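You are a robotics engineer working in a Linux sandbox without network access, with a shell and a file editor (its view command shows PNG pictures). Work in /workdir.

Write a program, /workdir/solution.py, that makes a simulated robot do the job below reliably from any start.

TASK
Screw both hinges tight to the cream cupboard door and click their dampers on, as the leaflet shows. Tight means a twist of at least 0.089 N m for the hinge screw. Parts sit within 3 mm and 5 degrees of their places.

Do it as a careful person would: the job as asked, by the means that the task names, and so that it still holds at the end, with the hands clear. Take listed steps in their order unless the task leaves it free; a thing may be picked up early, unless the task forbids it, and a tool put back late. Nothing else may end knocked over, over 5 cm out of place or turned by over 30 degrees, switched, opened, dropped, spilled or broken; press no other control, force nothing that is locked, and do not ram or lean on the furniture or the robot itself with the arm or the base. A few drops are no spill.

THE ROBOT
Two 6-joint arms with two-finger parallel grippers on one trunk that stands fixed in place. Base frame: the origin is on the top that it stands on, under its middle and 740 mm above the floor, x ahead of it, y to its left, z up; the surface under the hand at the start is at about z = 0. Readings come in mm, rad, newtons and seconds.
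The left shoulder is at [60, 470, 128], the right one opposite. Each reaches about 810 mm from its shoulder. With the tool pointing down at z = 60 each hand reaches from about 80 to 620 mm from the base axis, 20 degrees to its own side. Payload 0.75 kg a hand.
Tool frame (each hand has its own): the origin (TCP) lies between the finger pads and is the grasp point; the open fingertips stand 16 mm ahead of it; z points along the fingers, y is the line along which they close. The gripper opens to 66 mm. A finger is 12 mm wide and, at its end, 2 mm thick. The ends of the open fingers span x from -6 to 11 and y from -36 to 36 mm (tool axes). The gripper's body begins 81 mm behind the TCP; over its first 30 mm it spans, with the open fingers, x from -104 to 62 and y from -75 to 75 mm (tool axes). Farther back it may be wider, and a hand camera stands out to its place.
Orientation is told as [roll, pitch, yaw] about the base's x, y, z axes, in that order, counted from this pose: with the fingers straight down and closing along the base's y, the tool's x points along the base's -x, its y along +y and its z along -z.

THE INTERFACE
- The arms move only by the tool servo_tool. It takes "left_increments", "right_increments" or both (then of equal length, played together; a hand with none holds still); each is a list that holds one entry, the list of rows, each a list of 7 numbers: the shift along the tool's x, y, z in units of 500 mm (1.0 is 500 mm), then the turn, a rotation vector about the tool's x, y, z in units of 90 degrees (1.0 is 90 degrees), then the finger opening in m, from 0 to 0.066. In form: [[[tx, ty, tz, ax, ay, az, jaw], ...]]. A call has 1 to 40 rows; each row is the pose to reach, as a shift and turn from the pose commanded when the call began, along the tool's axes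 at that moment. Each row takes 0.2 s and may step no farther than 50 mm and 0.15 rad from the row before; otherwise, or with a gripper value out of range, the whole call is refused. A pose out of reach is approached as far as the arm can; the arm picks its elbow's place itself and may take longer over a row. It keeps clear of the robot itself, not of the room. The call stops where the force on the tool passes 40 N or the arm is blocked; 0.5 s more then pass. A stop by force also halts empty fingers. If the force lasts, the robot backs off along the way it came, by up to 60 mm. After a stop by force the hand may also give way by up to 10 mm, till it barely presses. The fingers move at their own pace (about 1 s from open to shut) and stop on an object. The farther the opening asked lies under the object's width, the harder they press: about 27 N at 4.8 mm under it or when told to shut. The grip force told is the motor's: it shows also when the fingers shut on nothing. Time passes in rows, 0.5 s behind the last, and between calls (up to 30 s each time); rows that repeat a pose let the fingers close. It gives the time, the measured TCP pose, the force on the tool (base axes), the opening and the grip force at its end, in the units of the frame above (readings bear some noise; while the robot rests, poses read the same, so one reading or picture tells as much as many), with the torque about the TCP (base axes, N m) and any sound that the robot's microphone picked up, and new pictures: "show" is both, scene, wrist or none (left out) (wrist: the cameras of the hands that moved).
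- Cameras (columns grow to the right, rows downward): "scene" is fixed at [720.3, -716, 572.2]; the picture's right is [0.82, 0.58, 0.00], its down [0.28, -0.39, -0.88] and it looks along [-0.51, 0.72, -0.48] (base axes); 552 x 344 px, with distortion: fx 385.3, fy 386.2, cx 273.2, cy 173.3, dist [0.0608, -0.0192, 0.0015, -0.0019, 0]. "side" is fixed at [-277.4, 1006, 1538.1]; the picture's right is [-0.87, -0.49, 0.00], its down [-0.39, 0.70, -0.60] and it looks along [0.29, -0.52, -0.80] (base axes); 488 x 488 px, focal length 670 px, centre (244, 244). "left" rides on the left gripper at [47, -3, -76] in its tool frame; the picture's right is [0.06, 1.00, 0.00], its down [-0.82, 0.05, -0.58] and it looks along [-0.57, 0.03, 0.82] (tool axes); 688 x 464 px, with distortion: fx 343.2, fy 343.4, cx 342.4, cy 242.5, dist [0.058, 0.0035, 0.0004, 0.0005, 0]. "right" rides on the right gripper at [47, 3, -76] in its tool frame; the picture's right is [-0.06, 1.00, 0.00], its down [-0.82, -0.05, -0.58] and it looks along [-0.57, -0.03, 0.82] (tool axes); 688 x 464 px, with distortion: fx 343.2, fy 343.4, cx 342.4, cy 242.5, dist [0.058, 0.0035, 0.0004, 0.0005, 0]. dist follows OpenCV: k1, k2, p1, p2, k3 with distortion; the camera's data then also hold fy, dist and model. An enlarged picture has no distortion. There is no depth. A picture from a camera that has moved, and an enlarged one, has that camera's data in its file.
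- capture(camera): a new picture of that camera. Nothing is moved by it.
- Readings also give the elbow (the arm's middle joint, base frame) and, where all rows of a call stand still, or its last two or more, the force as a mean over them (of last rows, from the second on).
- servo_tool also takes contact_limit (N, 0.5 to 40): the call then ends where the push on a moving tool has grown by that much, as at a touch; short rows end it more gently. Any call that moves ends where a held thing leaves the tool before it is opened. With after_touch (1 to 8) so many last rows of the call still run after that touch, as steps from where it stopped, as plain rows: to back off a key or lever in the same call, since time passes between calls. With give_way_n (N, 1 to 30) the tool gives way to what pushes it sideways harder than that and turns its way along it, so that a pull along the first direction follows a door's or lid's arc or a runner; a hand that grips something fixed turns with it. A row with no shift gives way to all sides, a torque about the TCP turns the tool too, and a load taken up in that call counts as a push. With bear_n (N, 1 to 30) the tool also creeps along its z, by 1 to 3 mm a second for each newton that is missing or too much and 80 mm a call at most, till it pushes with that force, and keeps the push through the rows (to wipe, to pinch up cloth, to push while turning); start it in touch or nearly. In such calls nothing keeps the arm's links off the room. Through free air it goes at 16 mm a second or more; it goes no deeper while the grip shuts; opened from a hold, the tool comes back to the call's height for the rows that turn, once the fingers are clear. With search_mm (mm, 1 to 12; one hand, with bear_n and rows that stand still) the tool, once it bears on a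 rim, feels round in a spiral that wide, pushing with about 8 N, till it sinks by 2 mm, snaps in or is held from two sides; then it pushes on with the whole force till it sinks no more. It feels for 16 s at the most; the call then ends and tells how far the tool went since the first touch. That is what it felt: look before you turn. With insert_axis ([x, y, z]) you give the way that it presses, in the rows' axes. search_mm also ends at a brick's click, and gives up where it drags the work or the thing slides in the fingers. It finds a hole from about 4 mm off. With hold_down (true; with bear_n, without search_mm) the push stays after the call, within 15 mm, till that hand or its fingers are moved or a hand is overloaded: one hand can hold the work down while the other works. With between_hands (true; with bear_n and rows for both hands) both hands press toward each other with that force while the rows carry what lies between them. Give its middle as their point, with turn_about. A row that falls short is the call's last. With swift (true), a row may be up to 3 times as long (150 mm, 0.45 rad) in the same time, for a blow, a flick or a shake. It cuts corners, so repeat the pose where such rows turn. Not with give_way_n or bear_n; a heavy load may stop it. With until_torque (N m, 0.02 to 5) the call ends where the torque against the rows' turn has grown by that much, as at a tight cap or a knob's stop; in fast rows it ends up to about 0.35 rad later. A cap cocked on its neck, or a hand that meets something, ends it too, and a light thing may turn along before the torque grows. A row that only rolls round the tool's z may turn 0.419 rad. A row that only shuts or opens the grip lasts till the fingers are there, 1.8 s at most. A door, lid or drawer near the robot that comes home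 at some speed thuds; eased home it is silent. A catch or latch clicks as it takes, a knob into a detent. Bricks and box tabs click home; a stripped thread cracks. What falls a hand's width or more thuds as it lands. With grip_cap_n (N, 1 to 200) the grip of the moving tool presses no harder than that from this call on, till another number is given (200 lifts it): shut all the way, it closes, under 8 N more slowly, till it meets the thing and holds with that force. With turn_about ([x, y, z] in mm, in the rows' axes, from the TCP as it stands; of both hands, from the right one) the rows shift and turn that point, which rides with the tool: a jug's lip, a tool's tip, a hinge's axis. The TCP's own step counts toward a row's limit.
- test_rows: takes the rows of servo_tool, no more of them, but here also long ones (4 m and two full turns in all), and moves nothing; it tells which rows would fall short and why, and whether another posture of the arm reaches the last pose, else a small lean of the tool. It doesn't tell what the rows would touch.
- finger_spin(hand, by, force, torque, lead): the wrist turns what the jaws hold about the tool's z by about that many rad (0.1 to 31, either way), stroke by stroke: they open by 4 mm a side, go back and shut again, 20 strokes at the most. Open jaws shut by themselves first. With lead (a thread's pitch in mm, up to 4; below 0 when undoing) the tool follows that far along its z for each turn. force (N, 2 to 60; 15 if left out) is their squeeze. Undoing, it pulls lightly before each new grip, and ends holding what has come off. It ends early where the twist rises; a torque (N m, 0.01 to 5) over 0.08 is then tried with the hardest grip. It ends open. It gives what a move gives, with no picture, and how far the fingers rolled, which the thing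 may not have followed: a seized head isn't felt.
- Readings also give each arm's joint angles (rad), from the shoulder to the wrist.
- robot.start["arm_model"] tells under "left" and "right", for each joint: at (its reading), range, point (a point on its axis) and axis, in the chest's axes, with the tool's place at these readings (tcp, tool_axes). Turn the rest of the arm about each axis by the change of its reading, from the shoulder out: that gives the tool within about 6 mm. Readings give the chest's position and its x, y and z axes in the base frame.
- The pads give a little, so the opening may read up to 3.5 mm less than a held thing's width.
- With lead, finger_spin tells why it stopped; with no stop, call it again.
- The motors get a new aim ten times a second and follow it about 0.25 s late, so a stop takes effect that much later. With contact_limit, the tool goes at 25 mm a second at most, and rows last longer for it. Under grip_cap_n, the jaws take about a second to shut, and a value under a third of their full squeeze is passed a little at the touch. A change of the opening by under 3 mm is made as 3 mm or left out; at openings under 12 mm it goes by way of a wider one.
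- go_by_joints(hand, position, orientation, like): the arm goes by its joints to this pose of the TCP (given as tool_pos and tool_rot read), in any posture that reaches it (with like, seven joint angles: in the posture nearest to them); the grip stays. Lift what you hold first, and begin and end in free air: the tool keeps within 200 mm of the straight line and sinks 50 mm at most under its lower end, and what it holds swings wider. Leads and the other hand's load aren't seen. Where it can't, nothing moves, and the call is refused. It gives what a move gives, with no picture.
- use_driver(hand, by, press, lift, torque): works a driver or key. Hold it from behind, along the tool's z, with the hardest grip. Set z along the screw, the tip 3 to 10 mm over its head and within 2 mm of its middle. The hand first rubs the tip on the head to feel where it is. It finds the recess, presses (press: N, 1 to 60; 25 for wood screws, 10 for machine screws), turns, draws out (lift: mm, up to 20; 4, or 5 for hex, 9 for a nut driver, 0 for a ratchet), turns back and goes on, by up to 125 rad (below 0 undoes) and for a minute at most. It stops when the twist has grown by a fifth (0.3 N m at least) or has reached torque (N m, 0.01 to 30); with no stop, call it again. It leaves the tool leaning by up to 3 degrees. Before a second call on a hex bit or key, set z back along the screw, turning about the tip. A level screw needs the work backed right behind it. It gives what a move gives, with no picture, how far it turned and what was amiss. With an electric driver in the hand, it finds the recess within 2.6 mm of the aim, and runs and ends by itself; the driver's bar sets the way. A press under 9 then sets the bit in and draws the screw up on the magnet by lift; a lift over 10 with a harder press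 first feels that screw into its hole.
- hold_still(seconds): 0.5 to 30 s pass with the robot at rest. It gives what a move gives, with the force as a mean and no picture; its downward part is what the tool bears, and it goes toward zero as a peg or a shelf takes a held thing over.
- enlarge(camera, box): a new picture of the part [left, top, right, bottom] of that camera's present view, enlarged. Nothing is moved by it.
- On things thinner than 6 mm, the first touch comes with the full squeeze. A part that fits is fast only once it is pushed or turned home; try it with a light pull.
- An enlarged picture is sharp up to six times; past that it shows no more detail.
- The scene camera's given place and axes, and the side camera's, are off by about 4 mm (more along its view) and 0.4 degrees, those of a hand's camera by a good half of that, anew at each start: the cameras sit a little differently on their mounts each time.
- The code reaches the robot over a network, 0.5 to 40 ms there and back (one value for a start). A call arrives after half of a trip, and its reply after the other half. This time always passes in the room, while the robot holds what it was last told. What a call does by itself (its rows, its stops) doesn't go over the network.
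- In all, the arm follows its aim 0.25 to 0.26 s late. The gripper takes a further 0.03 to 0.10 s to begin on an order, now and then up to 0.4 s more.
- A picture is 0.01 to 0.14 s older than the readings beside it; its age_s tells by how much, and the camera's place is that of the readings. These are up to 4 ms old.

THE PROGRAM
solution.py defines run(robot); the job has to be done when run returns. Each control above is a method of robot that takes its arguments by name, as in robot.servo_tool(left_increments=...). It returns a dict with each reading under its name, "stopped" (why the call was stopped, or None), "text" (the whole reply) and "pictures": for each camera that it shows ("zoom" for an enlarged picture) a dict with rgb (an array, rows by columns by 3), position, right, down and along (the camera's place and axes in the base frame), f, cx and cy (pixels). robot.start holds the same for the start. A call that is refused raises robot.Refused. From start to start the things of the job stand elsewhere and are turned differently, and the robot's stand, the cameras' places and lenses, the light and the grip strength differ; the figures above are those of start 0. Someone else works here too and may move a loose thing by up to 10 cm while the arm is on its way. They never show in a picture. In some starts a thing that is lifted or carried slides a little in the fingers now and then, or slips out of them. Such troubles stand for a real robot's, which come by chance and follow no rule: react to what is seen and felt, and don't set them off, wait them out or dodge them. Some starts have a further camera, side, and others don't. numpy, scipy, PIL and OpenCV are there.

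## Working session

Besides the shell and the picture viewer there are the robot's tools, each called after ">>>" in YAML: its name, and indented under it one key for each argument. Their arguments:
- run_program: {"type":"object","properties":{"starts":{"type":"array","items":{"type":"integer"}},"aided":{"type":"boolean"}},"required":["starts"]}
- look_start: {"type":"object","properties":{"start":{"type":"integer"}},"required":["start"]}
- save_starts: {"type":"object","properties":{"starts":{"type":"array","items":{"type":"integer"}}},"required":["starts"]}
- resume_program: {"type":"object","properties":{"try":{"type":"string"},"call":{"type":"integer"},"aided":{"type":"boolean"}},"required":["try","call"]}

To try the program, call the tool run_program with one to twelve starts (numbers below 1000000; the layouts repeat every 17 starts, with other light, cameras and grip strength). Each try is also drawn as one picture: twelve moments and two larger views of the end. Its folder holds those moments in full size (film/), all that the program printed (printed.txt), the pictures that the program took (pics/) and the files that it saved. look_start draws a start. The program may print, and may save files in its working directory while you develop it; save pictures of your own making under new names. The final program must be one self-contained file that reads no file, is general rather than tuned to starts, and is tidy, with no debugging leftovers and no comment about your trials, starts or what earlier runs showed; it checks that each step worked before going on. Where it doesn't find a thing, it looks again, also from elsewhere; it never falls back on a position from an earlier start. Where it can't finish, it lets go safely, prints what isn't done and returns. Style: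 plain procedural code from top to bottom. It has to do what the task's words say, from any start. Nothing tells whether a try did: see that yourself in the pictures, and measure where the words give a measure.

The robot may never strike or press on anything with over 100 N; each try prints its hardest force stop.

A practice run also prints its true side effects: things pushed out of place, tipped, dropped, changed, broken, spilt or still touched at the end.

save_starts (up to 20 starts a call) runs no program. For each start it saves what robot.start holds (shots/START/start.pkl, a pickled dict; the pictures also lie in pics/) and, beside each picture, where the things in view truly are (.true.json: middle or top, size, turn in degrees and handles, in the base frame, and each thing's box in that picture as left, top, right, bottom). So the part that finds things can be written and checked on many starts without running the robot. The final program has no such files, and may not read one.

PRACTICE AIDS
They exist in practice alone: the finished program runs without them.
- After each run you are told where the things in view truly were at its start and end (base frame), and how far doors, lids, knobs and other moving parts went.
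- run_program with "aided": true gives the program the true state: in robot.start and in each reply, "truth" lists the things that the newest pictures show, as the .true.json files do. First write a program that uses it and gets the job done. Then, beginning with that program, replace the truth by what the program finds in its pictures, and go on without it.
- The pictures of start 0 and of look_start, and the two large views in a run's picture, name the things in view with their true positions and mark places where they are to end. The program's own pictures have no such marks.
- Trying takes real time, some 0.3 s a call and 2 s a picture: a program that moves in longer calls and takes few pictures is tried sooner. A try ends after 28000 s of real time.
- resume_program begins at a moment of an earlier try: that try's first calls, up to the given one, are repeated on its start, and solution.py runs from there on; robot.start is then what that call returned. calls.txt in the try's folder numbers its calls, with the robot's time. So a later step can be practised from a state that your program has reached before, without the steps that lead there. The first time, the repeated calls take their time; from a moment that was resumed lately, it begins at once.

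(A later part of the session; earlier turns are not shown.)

```bash
cd /workdir; cat src/h_handle.py
```

```text
# ---------------------------------------------------------------- choosing grips

APPROACH = 40.0         # the height over a grip from which a hand looks at it
BY_HINGES = np.any([footprint(bore + shell(*box), 20) for bore in BORES for box in HINGE['boxes']], axis=0)


def crowding(job, arm, tool, jaw):
    """How awkward this pose is for the hand, by its joints and the things about; infinite if it can't be taken."""
    q, raised = joints_for(arm, tool), joints_for(arm, shifted(tool, UP * APPROACH))
    if not (within_range(q, 0.09) and within_range(raised, 0.06)) or abs(q - raised).max() > 0.6:
        return np.inf
    hand = dict(arm, jaw=jaw, load=None)
    points = body_points(hand, q)
    finger_ends = norm(points - tool[:3, 3], axis=1) < jaw / 2 + 25
    depths = job['heights'][cell_of(points)] - points[:, 2]
    room = elbow_room(hand, q, points, shoulder_of(arm['other'])[None])
    if (depths[~finger_ends].max() > -3 or np.any(room + TIGHT < 0)
            or np.any(points[:, 2] < np.maximum(job['tall'], FLOOR)[cell_of(points)] - 3)):
        return np.inf
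    near_misses = np.clip(job['padded'][cell_of(points)] + 6 - points[:, 2], 0, 10)[~finger_ends]
    limits = np.r_[q - LOWEST, HIGHEST - q, abs(q[4]) - 0.2]
    near_failures = sum(np.exp(-(norm(q - failure) / 0.25) ** 2) for failure in arm['failures'])
    return (0.01 * np.maximum(depths[finger_ends], 0).sum() + 0.02 * near_misses.sum() + 0.4 * max(4 - room[0], 0)
            + 20 * np.maximum(0.3 - limits, 0).sum() + 0.3 * abs(q[3]) + 6 * near_failures)


def screw_view_cost(job, arm, tool, slot):
    """How ill this pose suits lining a screw up. The hand has to see the hole, and leave the other one a side view."""
    eye, hole = apply(tool, arm['mount'][:3, 3]) + UP * SCREW['lead_in'], apply(slot, SCREW_HOLE)
    if eye[2] <= slot[2, 3] + 18 or not in_sight(job, eye, hole):
        return np.inf
    toward_other = direction((eye - hole)[:2]) @ direction((shoulder_of(arm['other']) - hole)[:2])
    return 10 * max(toward_other - 0.7, 0) + 8 * max(0.9 - joints_for(arm, tool)[4], 0)


def best_place(job, arm, kind, grip, slot):
    """The cost and pose of the easiest way in which the arm can set a part into a slot with this grip."""
    ways = [(np.inf, None)]
    for place in (slot @ pose(rotation=about_z(angle)) for angle in kind['turns']):
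        cost = screw_view_cost(job, arm, place @ grip, slot) if kind is SCREW else 0
        if cost < np.inf:
            ways.append((cost + crowding(job, arm, place @ grip, kind['opening']), place))
    return min(ways, key=lambda way: way[0])


def list_ways(job, kind, slots):
    """For each arm and grip that can fill one of the slots, the earlier the better: cost, arm, grip and slot."""
    ways = []
    for arm, (rank, grip) in itertools.product(job['arms'].values(), enumerate(kind['grips'])):
        costs = [best_place(job, arm, kind, grip, slot)[0] + 10 * order for order, slot in enumerate(slots)]
        if min(costs) < np.inf:
            ways.append((min(costs) + 0.7 * rank, arm, grip, int(np.argmin(costs))))
    return ways


def direct_way(job, kind, frame, ways):
    """The cheapest of the ways for a part that lies at this pose."""
    ways = [(cost + crowding(job, arm, frame @ grip, kind['opening']), arm, grip, slot)
            for cost, arm, grip, slot in ways]
    return min([(np.inf, None, None, None)] + ways, key=lambda way: way[0])


def relay_way(job, kind, frame, takers, ways, rest):
    """Cost, arm, grip and a free spot where one of the takers can lay the part down, to be fitted in one of the ways.

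    Without ways any spot will do.
    """
    free = ~BY_HINGES & (widened(job['occupied'] | ~job['bench'], 18 + kind['size'] / 10) == 0)
    cells, best = CELLS[free], (np.inf, None, None, None)
    nearness = np.exp(-norm(cells - middle_of(kind, frame), axis=1) / (3 * kind['size'] + 60))
    found = 0
    for place in job['random'].choice(cells, 1500, p=nearness / nearness.sum()) if len(cells) and takers else []:
        spot = resting(place, job['random'].uniform(-np.pi, np.pi), rest)
        if not free[cell_of(apply(spot, kind['hull']))].all():
            continue
        cost = norm((spot - frame)[:3, 3]) / 100 + FLOOR[cell_of(place)] / 4
        if ways is not None:
            cost += direct_way(job, kind, spot, ways)[0]
        for first_cost, arm, grip in takers if cost < np.inf else []:
            total = cost + first_cost + crowding(job, arm, spot @ grip, kind['opening'])
            best = min(best, (total, arm, grip, spot), key=lambda way: way[0])
        found += cost < np.inf and best[0] < np.inf
        if found > 40:
            break
    return best


def skewed(frame, grip, angle):
    """A grip on a lying part, turned about the vertical. The fingers turn the part into line as they shut."""
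    return inverse(frame) @ swivelled(pose(), apply(frame @ grip, [0, 0, 13]), about_z(angle)) @ frame @ grip


def list_takers(job, kind, frame):
    """The easiest ways to take up a part that lies at this pose, whatever comes after: cost, arm and grip."""
    holds = [(0.3 * rank + 15 * skew ** 2, skewed(frame, hold, skew + reverse))
             for rank, hold in enumerate(kind['grips'])
             for skew in (0, 0.55, -0.55, 0.8, -0.8) for reverse in (0, np.pi)]
    takers = [(crowding(job, arm, frame @ hold, kind['opening']) + cost, arm, hold)
              for arm in job['arms'].values() for cost, hold in holds]
    return sorted((taker for taker in takers if taker[0] < np.inf), key=lambda taker: taker[0])[:8]


def choose_way(job, kind, frame, ways):
    """The arm and grip for a loose part, and the slot that it goes to; no slot if it has to be laid down first."""
    cost, arm, grip, index = direct_way(job, kind, frame, ways)
    if cost < min([way[0] for way in ways] + [np.inf]) + 6:
        return arm, grip, index
    relay = relay_way(job, kind, frame, list_takers(job, kind, frame), ways, kind['rests'][0])
    return (arm, grip, index) if cost <= relay[0] + 1 else (relay[1], relay[2], None)


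# ---------------------------------------------------------------- picking up and laying down


def holding(arm):
    return arm['load'] is not None and abs(arm['width'] - arm['load']['width']) < 1.5 + 0.08 * arm['load']['width']


def load_now(arm):
    return tool_now(arm) @ arm['held']


def find_load(picture, arm, model):
    """Measures in a picture of the hand's own camera how the load sits in the fingers. False if it doesn't show."""
    kind, frame = arm['load'], load_now(arm)
    if kind is SCREW and picture is not None:
        picture = roughened(picture, frame[:3, 3])
    frames = [frame @ slip for slip in kind['slips']]
    found = match(picture, model, frames, 6, 0.5 * kind['grain'], kind['slack'], tool_now(arm)[:3, :3])
    if found is not None:
        arm['held'] = inverse(tool_now(arm)) @ (aligned(found[:3, 3], found[:3, 2], frame) if kind is SCREW else found)
    return found is not None


def check_grip(robot, arm):
    """Whether the load is still in the fingers and shows there; notes how it sits."""
    if not holding(arm):
        return False
    kind = arm['load']
    picture = zoom(robot, arm, middle_of(kind, load_now(arm)), 0.55 * kind['size'] + 4)
    return find_load(picture, arm, kind['model'])


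def let_go(robot, arm, height=APPROACH):
    """Opens the fingers without a jerk and takes the hand up and away."""
    opening, arm['load'], arm['weight'] = arm['load']['opening'], None, 0.0
    relax(robot, arm)
    set_jaw(robot, arm, opening)
    rise(robot, arm, height, 8)


def approach(robot, job, arm, kind, frame, grip):
    """Takes the open hand over a part that was seen at this pose. Gives its pose as seen from there, or None."""
    ready_to_look(arm)
    above = joints_for(arm, shifted(frame @ grip, UP * APPROACH))
    if not is_clear(arm, above, widened(job['tall'], 6), other_points(arm)):
        set_jaw(robot, arm, kind['opening'])
    if not travel(robot, job, arm, above):
        return None
    middle = middle_of(kind, frame)
    frames = [swivelled(pose(), middle, about_z(step * yaw_step(kind))) @ frame for step in range(-4, 5)]
    return find_lying(zoom(robot, arm, middle, 0.55 * kind['size'] + 12), kind, frames, 12, 0.7 * kind['grain'])


def pick(robot, job, arm, kind, frame, grip):
    """Takes up the part under the hand. False if the grip fails."""
    arm['jaw'], above = kind['opening'], 6 + kind['lead_in'] / 2
    goal = shifted(frame @ grip, UP * above)
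    plunge = hover(robot, arm, goal, [0, 0, 12], 0.4 + kind['accuracy'], above + kind['touch'])
    skew = wrap(2 * (heading((frame @ grip)[:3, 1]) - heading(frame[:3, 1]))) / 2
    arm['load'], arm['held'], arm['heard'] = kind, inverse(skewed(frame, grip, -skew)), ''
    if plunge and play(robot, arm, plunge):
        if arm['reply'][arm['side'] + '_ft_force'][2] > 16:       # fingers that press so hard can't slide shut
            relax(robot, arm)
        set_jaw(robot, arm, 0)
    if not holding(arm):
        let_go(robot, arm)
        return False
    mark(job, kind, frame, False)
    rise(robot, arm, 28, 6)
    check_grip(robot, arm)
    return True


def carry(robot, job, arm, place):
    """Takes the load to a pose and measures its grip there."""
    goal = joints_for(arm, place @ inverse(arm['held']))
    return holding(arm) and travel(robot, job, arm, goal) and check_grip(robot, arm)


def free_spot(job, arm, ways):
    """A pose on the bench for the load: lying ready to be fitted, else lying in any way, else just as it is held."""
    kind, frame = arm['load'], load_now(arm)
    as_held = pose(-UP * (kind['hull'] @ frame[2, :3]).min(), frame[:3, :3])
    for rest, wanted in ((kind['rests'][0], ways), (kind['rests'][0], None), (as_held, None)):
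        spot = relay_way(job, kind, frame, [(0, arm, inverse(arm['held']))], wanted, rest)[3]
        if spot is not None:
            return spot
    return None


def lay_down(robot, job, arm, ways):
    """Lays the load on a free spot from which it can be fitted. Gives its pose there, or None if it was lost."""
    kind, spot = arm['load'], None
    for _ in range(4):
        if holding(arm):
            spot = free_spot(job, arm, ways)
        if spot is not None and holding(arm):
            carry(robot, job, arm, shifted(spot, UP * 25))
            if norm(gap(spot, load_now(arm))[:2]) < 20 + 0.2 * kind['size']:
                break
        spot = None
    if holding(arm):
        if spot is None or not within_range(joints_for(arm, spot @ inverse(arm['held'])), 0.0):
            points = body_points(arm, arm['q'])
            spot = shifted(load_now(arm), -UP * (points[:, 2] - np.maximum(FLOOR, job['tall'])[cell_of(points)]).min())
        slide(robot, arm, shifted(spot @ inverse(arm['held']), -UP * 2.5), 6)
    placed = holding(arm)
    let_go(robot, arm, APPROACH if placed else 5)
    if placed:
        mark(job, kind, spot, True)
    return spot if placed else None


# ---------------------------------------------------------------- fitting parts

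FINGERTIPS = np.array([2.0, 0.0, 16.0])
SCREW_HOLE = np.array([0, 0, -9.8])         # the hole in the flange, from under the head of a screw that stands in it


def line_up(robot, arm, place, depth):
    """Holds the load's nose right over its place. Gives the aims that take it a depth past that place, or None."""
    kind = arm['load']
    goal = shifted(place, UP * kind['lead_in']) @ inverse(arm['held'])
    return hover(robot, arm, goal, apply(arm['held'], kind['nose']), kind['accuracy'], kind['lead_in'] + depth)


def nose_miss(arm, place):
    return apply(load_now(arm), arm['load']['nose']) - apply(place, arm['load']['nose'])


def can_place(job, arm, place):
    """Whether the hand can take its load to this pose, as that now sits in the fingers."""
    return crowding(job, arm, place @ inverse(arm['held']), arm['load']['opening']) < np.inf


def press_till_snap(robot, arm, point, forces):
    """Pushes a point of the tool down harder and harder till something is heard to snap in."""
    aim = arm['aim']
    for force in forces:
        aims = [aim + strain(arm, arm['q'], -UP * push, point) for push in (force - 2, force, force)]
        if 'snap' in arm['heard'] or not play(robot, arm, aims):
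            break
    return 'snap' in arm['heard']


def bring_over(robot, job, arm, slot):
    """Carries the load to a little over a slot. Gives the pose that it is to take there, or None."""
    cost, place = best_place(job, arm, arm['load'], inverse(arm['held']), slot)
    if cost < np.inf and carry(robot, job, arm, shifted(place, UP * (16 + arm['load']['lead_in']))):
        return place
    return None


def set_in(robot, job, arm, slot, forces):
    """Lowers the load into a slot, a little off the middle if it stays out. The fingers stay shut."""
    kind = arm['load']
    for offset in probes(1.3):
        for _ in range(3):
            if not can_place(job, arm, slot):
                return False
            plunge, before = line_up(robot, arm, shifted(slot, offset), 3.5), nose_miss(arm, slot)
            if not plunge or not check_grip(robot, arm):
                return False
            if norm(nose_miss(arm, slot) - before) < 2 * kind['accuracy']:
                break
        play(robot, arm, plunge)
        snapped = press_till_snap(robot, arm, apply(arm['held'], kind['nose']), forces)
        if snapped or holding(arm) and nose_miss(arm, slot)[2] < 2.8:
            return True
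        rise(robot, arm, kind['lead_in'], 5)
        if not check_grip(robot, arm):
            return False
    return False


def seen_near(robot, arm, kind, slot):
    """The pose of a part at or near its slot, as the hand over it sees it, or None."""
    set_jaw(robot, arm, 66)
    picture = zoom(robot, arm, middle_of(kind, slot), 0.55 * kind['size'] + 10)
    return match(picture, kind['model'], [slot], 6, 0.6 * kind['grain'], [2, 2, 2, 0.06, 0.06, 0.06])


def is_in(frame, slot):
    return frame is not None and norm(gap(slot, frame)[:3]) < 3 and norm(gap(slot, frame)[3:]) < 0.07


def fit_hinge(robot, job, arm, slot):
    """Sets the held hinge into its bore and lets go. True if it then lies flat in it."""
    if bring_over(robot, job, arm, slot) is None or not set_in(robot, job, arm, slot, []):
        return False
    let_go(robot, arm)
    return is_in(seen_near(robot, arm, HINGE, slot), slot)


def post_watcher(robot, job, watcher, target, first_eye):
    """Takes a hand to where its camera sees a target from low down, across the line of sight of a first eye."""
    first = heading(target - first_eye)
    ready_to_look(watcher)
    headings = first + np.outer([-1, 1], np.arange(0.7, 2.5, 0.1)).ravel()
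    posts = watch_posts(job, watcher, target, (160, 280), (0.7, 1.2), headings)
    posts.sort(key=lambda post: 0.02 * effort(watcher, post[0]) + 0.5 * abs(post[1][2])
               - abs(np.sin(heading(post[1]) - first)))
    return any(travel(robot, job, watcher, q) for q, _ in posts[:4])


def sight_screw(robot, arm, hole):
    """Measures the held screw against its hole with both hands' cameras. Gives the hand that can't see, or None."""
    watcher = arm['other']
    own, side = (zoom(robot, viewer, hole[:3, 3] + UP * 9, 19) for viewer in (arm, watcher))
    if not register(own, arm, screw_hole_model, hole, 4, 0.3) or not find_load(own, arm, screw_model):
        return arm
    if not register(side, watcher, screw_hole_model, hole, 4, 0.3):
        return watcher
    frame, side = load_now(arm), without_fingers(roughened(side, hole[:3, 3]), arm)
    frames = [swivelled(frame, [0, 0, -8], about_y(pitch)) for pitch in np.arange(-6, 7) * 0.08]
    again = match(side, shank_model, frames, 6, 0.3, [1, 1, 1, 0.05, 0.05, 0.05])
    if again is None:
        return watcher
    arm['held'] = inverse(tool_now(arm)) @ placed_by_two_views(side, again, own, frame, -SCREW_LENGTH)
    return None


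def push_screw_in(robot, job, arm, place):
    """Lines the held screw up with its hole and pushes it in. False if the hand has to go about it in another way."""
    hole, blind, misses = pose(apply(place, SCREW_HOLE)), arm['other'], 0
    for attempt in range(10):
        if misses > 2 or not holding(arm) or not can_place(job, arm, place):
            break
        if blind is arm['other'] and not post_watcher(robot, job, blind, hole[:3, 3], camera_now(arm)[:3, 3]):
            break
        plunge = line_up(robot, arm, place, 3)
        if not plunge:
            break
        blind = sight_screw(robot, arm, hole)
        misses += blind is not None
        upright = load_now(arm)[2, 2] > np.cos(0.1)
        if blind is None and upright and norm(nose_miss(arm, place)[:2]) < 0.45 + 0.05 * attempt:
            play(robot, arm, plunge[:-1])
            if holding(arm) and find_load(zoom(robot, arm, place[:3, 3], 15), arm, started_model):
                miss = gap(load_now(arm), place)
                if miss[2] < 1.5 and norm(miss[:2]) < 2:
                    return play(robot, arm, plunge[-1:])
            rise(robot, arm, SCREW['lead_in'] + 3, 5)
            check_grip(robot, arm)
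    rise(robot, arm, 12, 5)
    return False


def screw_stands(robot, arm, slot):
    """Whether the hand's camera shows a screw upright in a slot."""
    picture = zoom(robot, arm, slot[:3, 3], 15)
    for view in [] if picture is None else [roughened(picture, slot[:3, 3]), picture]:
        frame = match(view, started_model, [slot], 3, 0.3, [1, 1, 1, 0.1, 0.1, 0.1])
        if frame is not None and frame[2, 2] > np.cos(0.2):
            return True
    return False


def start_screw(robot, job, arm, slot):
    """Stands the held screw in its hole while the other hand watches, and lets go. True if it stays standing."""
    for _ in range(3):
        place = bring_over(robot, job, arm, slot) if park(robot, job, arm['other']) else None
        if place is None:
            break
        if push_screw_in(robot, job, arm, place):
            let_go(robot, arm)
            return screw_stands(robot, arm['other'], slot)
        arm['failures'].append(joints_for(arm, place @ inverse(arm['held'])))
    return False


def click_damper_on(robot, job, arm, slot):
    """Presses the held damper onto its hinge, with the fingertips if the grip is too weak. True if it snaps in."""
    arm['heard'] = ''
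    if bring_over(robot, job, arm, slot) is None or not set_in(robot, job, arm, slot, (6, 10, 14, 18)):
        return False
    grip = slot @ inverse(arm['held'])
    let_go(robot, arm)
    if 'snap' not in arm['heard'] and is_in(seen_near(robot, arm, DAMPER, slot), slot):
        set_jaw(robot, arm, 10)
        on_top = pose(apply(slot, UP * DAMPER_TOP), grip[:3, :3]) @ pose(-FINGERTIPS)
        plunge = hover(robot, arm, shifted(on_top, UP * 8), FINGERTIPS, 1.0, 9)
        if plunge and play(robot, arm, plunge):
            press_till_snap(robot, arm, FINGERTIPS, (8, 14, 20, 25, 30))
        rise(robot, arm, APPROACH, 8)
    return 'snap' in arm['heard']


def find_again(robot, job, kind, place):
    """The pose of a part that was last known to be near this place. Without it, the map is renewed round the place."""
    frame = inspect(robot, job, kind, place, 16 + 0.4 * kind['size'])
    if frame is None:
        survey_again(robot, job, disc(place, 130 + kind['size'] / 2))
    return frame


def install(robot, job, kind, slots, fit):
    """Fills the slots with loose parts of a kind. Gives the slots that stay empty."""
    slots, frame = list(slots), None
    job['tried'][:] = False
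    for _ in range(7 * len(slots) + 6):
        frame = find_part(robot, job, kind) if slots and frame is None else frame
        if frame is None:
            break
        ways = list_ways(job, kind, slots)
        arm, grip, index = choose_way(job, kind, frame, ways)
        if arm is None:
            frame = None
            continue
        park(robot, job, arm['other'])
        seen = approach(robot, job, arm, kind, frame, grip)
        if seen is not None and crowding(job, arm, seen @ grip, kind['opening']) == np.inf:
            frame = seen
        elif seen is None or not pick(robot, job, arm, kind, seen, grip):
            arm['failures'].append(joints_for(arm, frame @ grip))
            frame = find_again(robot, job, kind, middle_of(kind, frame))
        elif index is not None and fit(robot, job, arm, slots[index]):
            mark_fitted(job, kind, slots.pop(index))
            frame = None
        else:
            frame = lay_down(robot, job, arm, ways) if arm['load'] else None
            if frame is None:
                frame = find_again(robot, job, kind, middle_of(kind, load_now(arm)))
    return slots


def clear_away(robot, job, kind, slots):
    """Lays those loose parts of a kind elsewhere that no hand could get at once the hinges are in."""
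    job['tried'] = ~BY_HINGES
    for _ in range(8):
        place = hint(job, kind)
        if place is None:
            break
        frame = inspect(robot, job, kind, place, 8 + 0.4 * kind['size'])
        in_the_way = frame is not None and BY_HINGES[cell_of(middle_of(kind, frame))]
        takers = list_takers(job, kind, frame) if in_the_way else []
        if not takers:
            job['tried'] |= disc(place, kind['patch'])
            continue
        _, arm, grip = takers[0]
        park(robot, job, arm['other'])
        seen = approach(robot, job, arm, kind, frame, grip)
        if seen is not None and pick(robot, job, arm, kind, seen, grip):
            lay_down(robot, job, arm, list_ways(job, kind, slots))
        else:
            arm['failures'].append(joints_for(arm, frame @ grip))
```

```bash
cd /workdir; cat src/e_room.py src/z_run.py; cat viz.py
```

```text
# ---------------------------------------------------------------- a height map of the bench, and routes over it

CELL = 3.0
CORNER = np.array([-450.0, -720.0, 0.0])
CELLS = grid(np.arange(270), np.arange(480), [0]).reshape(270, 480, 3) * CELL + CORNER
FLOOR = np.where(np.all(abs(CELLS[..., :2]) < DOOR_HALF, -1), DOOR_TOP, 0.0)
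LOW = 32.0          # no loose part or batten is higher
TALL = 275.0        # nothing on the bench is higher
PARKED = {1: np.array([0, -0.49, 1.68, 0, 1.65, 0]), -1: np.array([0, -0.7, 2.3, 0, -0.45, 0])}


def cell_of(points):
    index = np.round((np.asarray(points)[..., :2] - CORNER[:2]) / CELL).astype(int)
    return np.clip(index[..., 0], 0, FLOOR.shape[0] - 1), np.clip(index[..., 1], 0, FLOOR.shape[1] - 1)


def disc(centre, radius):
    return norm(CELLS[..., :2] - np.asarray(centre)[:2], axis=-1) < radius


def widened(heights, margin):
    size = 2 * int(round(margin / CELL)) + 1
    return cv2.dilate(heights.astype(np.float32), cv2.getStructuringElement(cv2.MORPH_ELLIPSE, (size, size)))


def footprint(points, margin):
    mask = np.zeros(FLOOR.shape, np.uint8)
    cv2.fillConvexPoly(mask, cv2.convexHull(np.column_stack(cell_of(points)[::-1]).astype(np.int32)), 1)
    return widened(mask, margin) > 0


def update_heights(job):
    job['heights'] = np.maximum(job['tall'], FLOOR + LOW * job['occupied'])
    job['padded'] = widened(job['heights'], 15)
    job['roomy'] = np.maximum(job['padded'], LOW) + 8
    job['snug'] = np.maximum(job['heights'], LOW) + 3


def shell(x0, x1, y0, y1, z0, z1, spacing=16):
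    """Points on the faces of a box."""
    points = grid(*[np.linspace(a, b, int((b - a) / spacing) + 2) for a, b in ((x0, x1), (y0, y1), (z0, z1))])
    return points[np.any((points == [x0, y0, z0]) | (points == [x1, y1, z1]), axis=1)]


HAND_POINTS = np.vstack([shell(-25, 25, -75, 75, -97, -72), shell(41, 62, -12, 12, -93, -70),
                         shell(-118, -40, -23, 23, -136, -92), shell(-36, 36, -36, 36, -235, -100, 30)])
FOOT_RADIUS = 113.0
FOOT_HEIGHT = 89.0
ROOM = np.array([10, 62, 45])       # what a hand keeps off its arm's foot, its upper arm's axis and the other arm
TIGHT = np.array([10, 0, 0])        # how much of that it may give up to reach a thing


def body_points(arm, q):
    """Points on the hand, on what it holds and, last, on the forearm, when the motors read q."""
    corners = np.hstack([finger_points(arm['jaw'] or arm['width'], sign).reshape(4, 4, 3) for sign in (-1, 1)])
    fingers = [a + (b - a) * t for a, b in zip(corners, corners[1:]) for t in np.arange(5) / 5]
    load = [] if arm['load'] is None else [apply(arm['held'], arm['load']['hull'])]
    elbow, wrist, tool, _ = chain(arm['side'], q + arm['offset'])
    forearm = np.linspace(wrist, elbow, 8)[:, None] + 36 * grid([-1, 1], [-1, 1], [-1])
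    hand = apply(tool, np.vstack([HAND_POINTS] + fingers + load))
    return apply(arm['base'], np.vstack([hand, forearm.reshape(-1, 3)]))


def shoulder_of(arm):
    return apply(arm['base'], SHOULDER[arm['side']])


def elbow_room(arm, q, points, others):
    """How much room the arm with these points has to spare toward its foot, its upper arm and some other points."""
    elbow, _, tool, _ = chain(arm['side'], q)
    half = (arm['jaw'] or arm['width']) / 2
    balls = np.array([[3, half, 7, 8], [0, half, -54, 35], [0, 55, -100, 35]])      # centre and radius
    balls = np.vstack([balls, balls * [1, -1, 1, 1]])
    centres = apply(tool, balls[:, :3]) - SHOULDER[arm['side']] * [1, 1, 0]
    beside, above = norm(centres[:, :2], axis=1) - FOOT_RADIUS, centres[:, 2] - FOOT_HEIGHT
    off_foot = np.hypot(np.maximum(beside, 0), np.maximum(above, 0)) - balls[:, 3]
    upper_arm = apply(arm['base'], np.linspace(SHOULDER[arm['side']], elbow, 9))
    return np.array([off_foot.min(), cdist(points[:-32:2], upper_arm).min(), cdist(points[::3], others).min()]) - ROOM


def is_clear(arm, q, heights, others, slack=0):
    """Whether the arm keeps over these heights, and has its elbow room but for some slack."""
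    points = body_points(arm, q)
    return np.all(points[:, 2] >= heights[cell_of(points)]) and np.all(elbow_room(arm, q, points, others) + slack > 0)


def other_points(arm):
    return body_points(arm['other'], arm['other']['q'])[::2]


def lifted(arm, q, height, back=0, aside=0):
    """The joints with the hand raised, drawn back and set aside: in a straight line, else by the shoulder alone."""
    tool = tool_at(arm, q)
    straight = joints_for(arm, shifted(tool, about_z(q[0]) @ [-back, aside, height]))
    if within_range(straight) and abs(straight - q).max() < 1.2:
        return straight
    return q + np.array([aside, -height, 0, 0, 0, 0]) / max(norm((tool[:3, 3] - shoulder_of(arm))[:2]), 250)


def route(job, arm, goal, heights):
    """The stops of a low way over these heights to the goal's joint readings, or None."""
    others = other_points(arm)

    def open_leg(start, end, ground=heights, slack=0):
        count = int(abs(end - start).max() / 0.04) + 1
        steps = sorted(np.arange(count + 1) / count, key=lambda t: abs(t - 0.5))
        return all(is_clear(arm, start + (end - start) * t, ground, others, slack) for t in steps)

    def ways_up(q, enough):
        """The poses in the clear to which the hand can rise without coming much nearer to anything."""
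        slack = np.maximum(-elbow_room(arm, q, body_points(arm, q), others), 0) + [3, 5, 12]
        ground = job['tall'] - 3 if is_clear(arm, q, job['tall'] - 3, others, slack) else FLOOR - 99
        ups = []
        for aside, back in itertools.product((0, 60, -60), (0, -50, 60, 140)):
            if len(ups) < enough:
                raised = [lifted(arm, q, height, back, aside) for height in (0, 15, 30, 55, 90, 140, 200, 280)]
                ups += [up for up in raised
                        if within_range(up, 0.0) and open_leg(up, up) and open_leg(q, up, ground, slack)]
        return ups

    def link(ups, overs):
        """The stops from one of these poses to one of those: straight across, else with the arm drawn back."""
        for i, k in sorted(itertools.product(range(len(ups)), range(len(overs))), key=sum):
            if open_leg(ups[i], overs[k]):
                return [ups[i], overs[k]]
        drawn_back = [np.r_[q[0], PARKED[arm['bent']][1:]] for q in (arm['q'], (arm['q'] + goal) / 2, goal)]
        for via in (drawn_back[1:2], drawn_back[::2]):
            up = next((up for up in ups if open_leg(up, via[0])), None)
            over = next((over for over in overs if open_leg(via[-1], over)), None)
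            if up is not None and over is not None and open_leg(via[0], via[-1]):
                return [up, *via, over]
        return None

    for enough in (3, 24) if is_clear(arm, goal, FLOOR - 9, others, TIGHT) else ():
        stops = link(ways_up(arm['q'], enough), ways_up(goal, enough))
        if stops:
            return [b for a, b in zip([arm['q']] + stops, stops + [goal]) if abs(b - a).max() > 1e-4]
    return None


def travel(robot, job, arm, goal):
    """Takes the arm to these joint readings; the other one makes way. False if there is no way or it was stopped."""
    if not arm['synced']:
        synchronise(robot, arm)
    stops, other = route(job, arm, goal, job['roomy']), arm['other']
    if stops is None and other['load'] is None:
        way_out = route(job, other, PARKED[other['bent']], job['roomy'])
        if way_out and swing(robot, other, way_out):
            stops = route(job, arm, goal, job['roomy'])
    if stops is None:
        stops = route(job, arm, goal, job['snug'])
    return stops is not None and (not stops or swing(robot, arm, stops))


def park(robot, job, arm):
    return abs(arm['q'] - PARKED[arm['bent']]).max() < 0.1 or travel(robot, job, arm, PARKED[arm['bent']])


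def effort(arm, q):
    return abs(q - arm['q']) @ [2, 2, 1.5, 1, 1, 0.6]


def leaned(yaw, toward, angle):
    """A tool rotation with the fingers swung from straight down toward a heading."""
    return turn(np.cross(-UP, level(toward)) * angle) @ attitude(yaw)


def aimed(arm, target, rotation, distance, slant):
    """The tool pose that puts the camera this far from a target, on a line of sight that slants from the fingers."""
    sight = np.array([-np.sin(slant), 0, np.cos(slant)])
    return pose(target - rotation @ (sight * distance + arm['mount'][:3, 3]), rotation)


def viewpoints(job, arm, tools):
    """The joint readings of those tool poses that the arm can take with room to spare."""
    others = other_points(arm)
    for tool in tools:
        q = joints_for(arm, tool)
        if within_range(q, 0.1) and is_clear(arm, q, job['roomy'], others):
            yield q


def in_sight(job, eye, target):
    """Whether no tall thing and no fitted part comes between an eye and a target."""
    line = np.linspace(eye, target + direction(eye - target) * 8, 80)
    return np.all(line[:, 2] > job['tall'][cell_of(line)])


def watch_posts(job, arm, target, distances, tilts, headings=np.arange(36) * np.pi / 18):
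    """Joint readings from which the camera sees a target, each with its line of sight.

    The line takes one of the headings; its length and its tilt from the vertical lie within the given ranges.
    """
    random, others, posts = job['random'], other_points(arm), []
    for _ in range(2500):
        rotation = leaned(random.uniform(-np.pi, np.pi), random.choice(headings), random.uniform(*tilts))
        sight, distance, slant = rotation[:, 2], random.uniform(*distances), random.uniform(0.25, 0.8)
        q = joints_for(arm, aimed(arm, target, rotation @ about_y(slant), distance, slant))
        if (within_range(q, 0.1) and in_sight(job, target - sight * distance, target)
                and is_clear(arm, q, job['roomy'], others)
                and cdist(target - np.outer(np.arange(50, distance, 8), sight), others).min() > 22):
            posts.append((q, sight))
        if len(posts) > 40:
            break
    return posts


# ---------------------------------------------------------------- the job

HINGE_SLOTS = [pose(bore + UP * 2.8) for bore in BORES[::-1]]
DAMPER_ON_HINGE = pose([SOCKET, 0, 10.8])


def screw_slots(hinges):
    """Where the screws of these hinges stand before they are driven."""
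    return [hinge @ pose(place + UP * SEATED) for hinge in hinges for place in SCREW_PLACES]


def without(slots, others):
    return [slot for slot in slots if not any(slot is other for other in others)]


def screw_is_in(robot, job, slot):
    """Whether a screw's head shows over the hole of a slot, at any height."""
    arm = min(job['arms'].values(), key=lambda arm: (arm['load'] is not None, norm(shoulder_of(arm) - slot[:3, 3])))
    ready_to_look(arm)
    park(robot, job, arm['other'])
    frames = [shifted(slot, -UP * depth) for depth in np.arange(0, SEATED, 2)]
    for q, _ in watch_posts(job, arm, slot[:3, 3], (160, 280), (0.5, 1.0))[:3]:
        picture = zoom(robot, arm, slot[:3, 3], 22) if travel(robot, job, arm, q) else None
        if match(picture, head_model, frames, 3, 0.3, [1, 1, 1, 0.1, 0.1, 0.1]) is not None:
            return True
    return False


def fasten(robot, job, slots):
    """Stands a screw in each slot and drives them; one that falls out is stood up again. Gives the slots not done."""
    empty = slots
    for _ in range(3):
        empty = install(robot, job, SCREW, empty, start_screw)
        if not without(slots, empty):
            break
        slots = drive_screws(robot, job, without(slots, empty)) + empty
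        if not slots or job['arms']['right']['load']:
            break
        for slot in without(slots, empty):
            if not screw_is_in(robot, job, slot):
                empty = empty + [slot]
                survey_again(robot, job, disc(slot[:3, 3], 130))
    return slots


def assemble(robot, job):
    """Takes the leaflet's steps in their order. Gives a list of what isn't done."""
    if not get_ready(robot, job):
        return ['anything, as the door was not found']
    clear_away(robot, job, SCREW, screw_slots(HINGE_SLOTS))
    hinges = without(HINGE_SLOTS, install(robot, job, HINGE, HINGE_SLOTS, fit_hinge))
    loose = fasten(robot, job, screw_slots(hinges))
    dampers = [hinge @ DAMPER_ON_HINGE for hinge in hinges]
    if not job['arms']['right']['load']:
        dampers = install(robot, job, DAMPER, dampers, click_damper_on)
    missing = len(HINGE_SLOTS) - len(hinges)
    counts = {'hinges to set in': missing, 'screws to tighten': len(loose) + 2 * missing,
              'dampers to click on': len(dampers) + missing, 'drivers to put back': int(job['home'] is not None)}
    return [f'{count} {what}' for what, count in counts.items() if count]


def run(robot):
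    job = new_job(robot)
    undone = assemble(robot, job)
    left, right = job['arms'].values()
    if park(robot, job, right):
        travel(robot, job, left, lookout(left, 1.0))
    print('Not done: ' + ', '.join(undone) if undone else 'Both hinges are screwed tight and both dampers are on.')
from lib import *
def unpack(p):
    if p['rgb'].ndim==3: return p
    rgb=cv2.imdecode(p['rgb'],1); return dict(p,rgb=rgb,free=np.unpackbits(p['free'])[:rgb.shape[0]*rgb.shape[1]].reshape(rgb.shape[:2]).astype(np.float32))
def pics(run,tag=None): return [unpack(p) for p in pickle.load(open(f'runs/{run}/pics.pkl','rb')) if tag is None or p['tag'] in (tag if isinstance(tag,(list,tuple)) else [tag])]
def sheet(ims,cols=2,scale=1.,out='v/a.png'):
    ims=[cv2.resize(np.ascontiguousarray(i),None,fx=scale,fy=scale,interpolation=cv2.INTER_CUBIC if scale>1 else cv2.INTER_AREA) for i in ims]
    h=max(i.shape[0] for i in ims); w=max(i.shape[1] for i in ims); rows=(len(ims)+cols-1)//cols
    M=np.zeros((rows*h,cols*w,3),np.uint8)
    for k,i in enumerate(ims): M[k//cols*h:k//cols*h+i.shape[0],k%cols*w:k%cols*w+i.shape[1]]=i if i.ndim==3 else i[...,None]
    cv2.imwrite(out,M[...,::-1])
def dots(p,P,col=(0,255,0),im=None,r=1):
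    im=p['rgb'].copy() if im is None else im
    for u in project(p,P).reshape(-1,2):
        if abs(u).max()<5000: cv2.circle(im,tuple((u*16).astype(int).tolist()),int(r*16),col,-1,cv2.LINE_AA,4)
    return im
def flat(p,F,x0,x1,y0,y1,s=8,g=10):
    xs=np.arange(x0,x1,1/s); ys=np.arange(y1,y0,-1/s); X,Y=np.meshgrid(xs,ys)
    im=np.ascontiguousarray(sample(p['rgb'],project(p,apply(F,np.stack([X,Y,0*X],-1)))))
    if g:
        for x in np.arange(np.ceil(x0/g)*g,x1,g):
            for y in np.arange(np.ceil(y0/g)*g,y1,g): cv2.drawMarker(im,(int(round((x-x0)*s)),int(round((y1-y)*s))),(0,255,0),cv2.MARKER_CROSS,15 if x==0 and y==0 else 5)
    return im
def tri(obs):
    A=np.zeros((3,3));b=np.zeros(3);L=[]
    for p,u in obs:
        d=rays(p,u)[0]; d/=norm(d); M=np.eye(3)-np.outer(d,d); A+=M; b+=M@p['pose'][:3,3]; L.append((M,p['pose'][:3,3]))
    x=np.linalg.solve(A,b); return x,[round(norm(M@(x-o)),2) for M,o in L]
def state(run,name): return pickle.load(open(f'runs/{run}/{name}.pkl','rb'))[1]
def hmap(H):
    lv=np.digitize(H,[1,13,19,23,33,46,76,121,181,236]); pal=np.array([[0,0,0],[0,0,200],[60,60,60],[0,140,255],[0,220,220],[0,220,0],[200,220,0],[255,160,0],[255,60,0],[255,0,200],[255,255,255]],np.uint8)
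    return pal[lv][::-1,::-1]
import json,glob
def truths(s):
    th={}
    for f in glob.glob(f'shots/{s}/pics/*.true.json'):
        for t in json.load(open(f))['things']: th[(t['name'],tuple(t['centre']))]=t
    T=list(th.values()); d=[t for t in T if t['name']=='cupboard door'][0]['centre']
    for t in T: t['p']=np.array(t['centre'])-[d[0],d[1],0]
    return T,d
def replay(run):
    j=state(run,'cal')
    for a in j['arms'].values(): calibrate(a)
    j.update(tall=np.full(FLOOR.shape, TALL), occupied=np.ones(FLOOR.shape, bool), sightings=np.zeros(FLOOR.shape),votes={colour: np.zeros(FLOOR.shape) for colour in COLOUR_HEIGHTS})
    left, right = j['arms'].values()
    ahead, aside, _ = np.moveaxis(apply(inverse(left['base']), CELLS), -1, 0)
    j['bench'] = ((ahead > 30) & (ahead < 720) & (abs(aside) < 620) & (disc(shoulder_of(left), 680) | disc(shoulder_of(right), 680) | (FLOOR > 0)))
    for p in pics(run,'survey'):
        a=j['arms'][p['side']]; p['pose']=tool_at(a,p['q'])@a['mount']; note_picture(j,a,p)
    map_tall_things(j); return j
def vmap(j,T=()):
    im=hmap(j['heights'])[::-1,::-1]//2
    m=j['votes']['metal']*j['occupied']; o=j['votes']['orange']*j['occupied']
    im[m>0]=(200,200,0); im[m>1]=(255,255,255); im[o>0]=(255,0,0); im[~j['bench']]//=2
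    im=np.ascontiguousarray(im)
    for t in T:
        if t['name']=='hinge screw': cv2.circle(im,tuple(int(v) for v in cell_of(t['p'])[::-1]),8,(0,255,0),1)
    return im[::-1,::-1]
def at_call(run,n,name='screws'):
    class Ro: pass
    ro=Ro(); r=[x for m,_,_,x in pickle.load(open(f'runs/{run}/log.pkl','rb')) if m<=n and 'time' in x][-1]; ro.start=r
    job=revive(ro,run,name)
    for a in job['arms'].values(): calibrate(a)
    return job
```

```bash
cd /workdir; ls runs/065_start403 runs/065_start403/film | head -40; tail -40 runs/065_start403/printed.txt
```

```text
runs/065_start403:
calls.txt
film
film.png
pics
printed.txt
solution.py

runs/065_start403/film:
00_0s.png
01_45s.png
02_87s.png
03_150s.png
04_216s.png
05_315s.png
06_446s.png
07_629s.png
08_825s.png
09_1037s.png
10_1214s.png
11_1356s.png
Both hinges are screwed tight and both dampers are on.
```

```bash
cd /workdir; cat pc.py; ls runs/065_start403/pics | tail -8; python3 -c "
from PIL import Image
import glob
for s in (403,405):
    print(Image.open(f'runs/065_start{s}/film.png').size, Image.open(sorted(glob.glob(f'runs/065_start{s}/film/*'))[-1]).size)"
```

```text
import json,glob,os,sys,numpy as np,cv2
from viz import sheet
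def run_pics(run):
    run='runs/'+run
    calls=[int(l.split()[0]) for l in open(run+'/calls.txt') if l.split()[3] in('capture','enlarge')]
    fs=sorted([f for f in glob.glob(run+'/pics/*.png') if not os.path.basename(f).startswith('000')],key=lambda f:int(os.path.basename(f).split('_')[0]))
    return dict(zip(calls,fs))
if __name__=='__main__':
    P=run_pics(sys.argv[1]); a,b=int(sys.argv[2]),int(sys.argv[3]); ims=[]
    for c,f in P.items():
        if a<=c<=b and (len(sys.argv)<6 or sys.argv[5] in f):
            im=cv2.resize(cv2.imread(f)[...,::-1].copy(),(688,464)); cv2.putText(im,str(c),(10,50),0,1.6,(255,255,0),3); ims.append(im)
            print(c,np.round(json.load(open(f[:-3]+'json'))['position']).astype(int),end='; ')
    cols=int(sys.argv[4]); sheet(ims,cols,min(2.1/cols,1))
657_zoom.json
657_zoom.png
665_zoom.json
665_zoom.png
668_zoom.json
668_zoom.png
670_zoom.json
670_zoom.png
(1280, 1000) (640, 400)
(1280, 1000) (640, 400)
```

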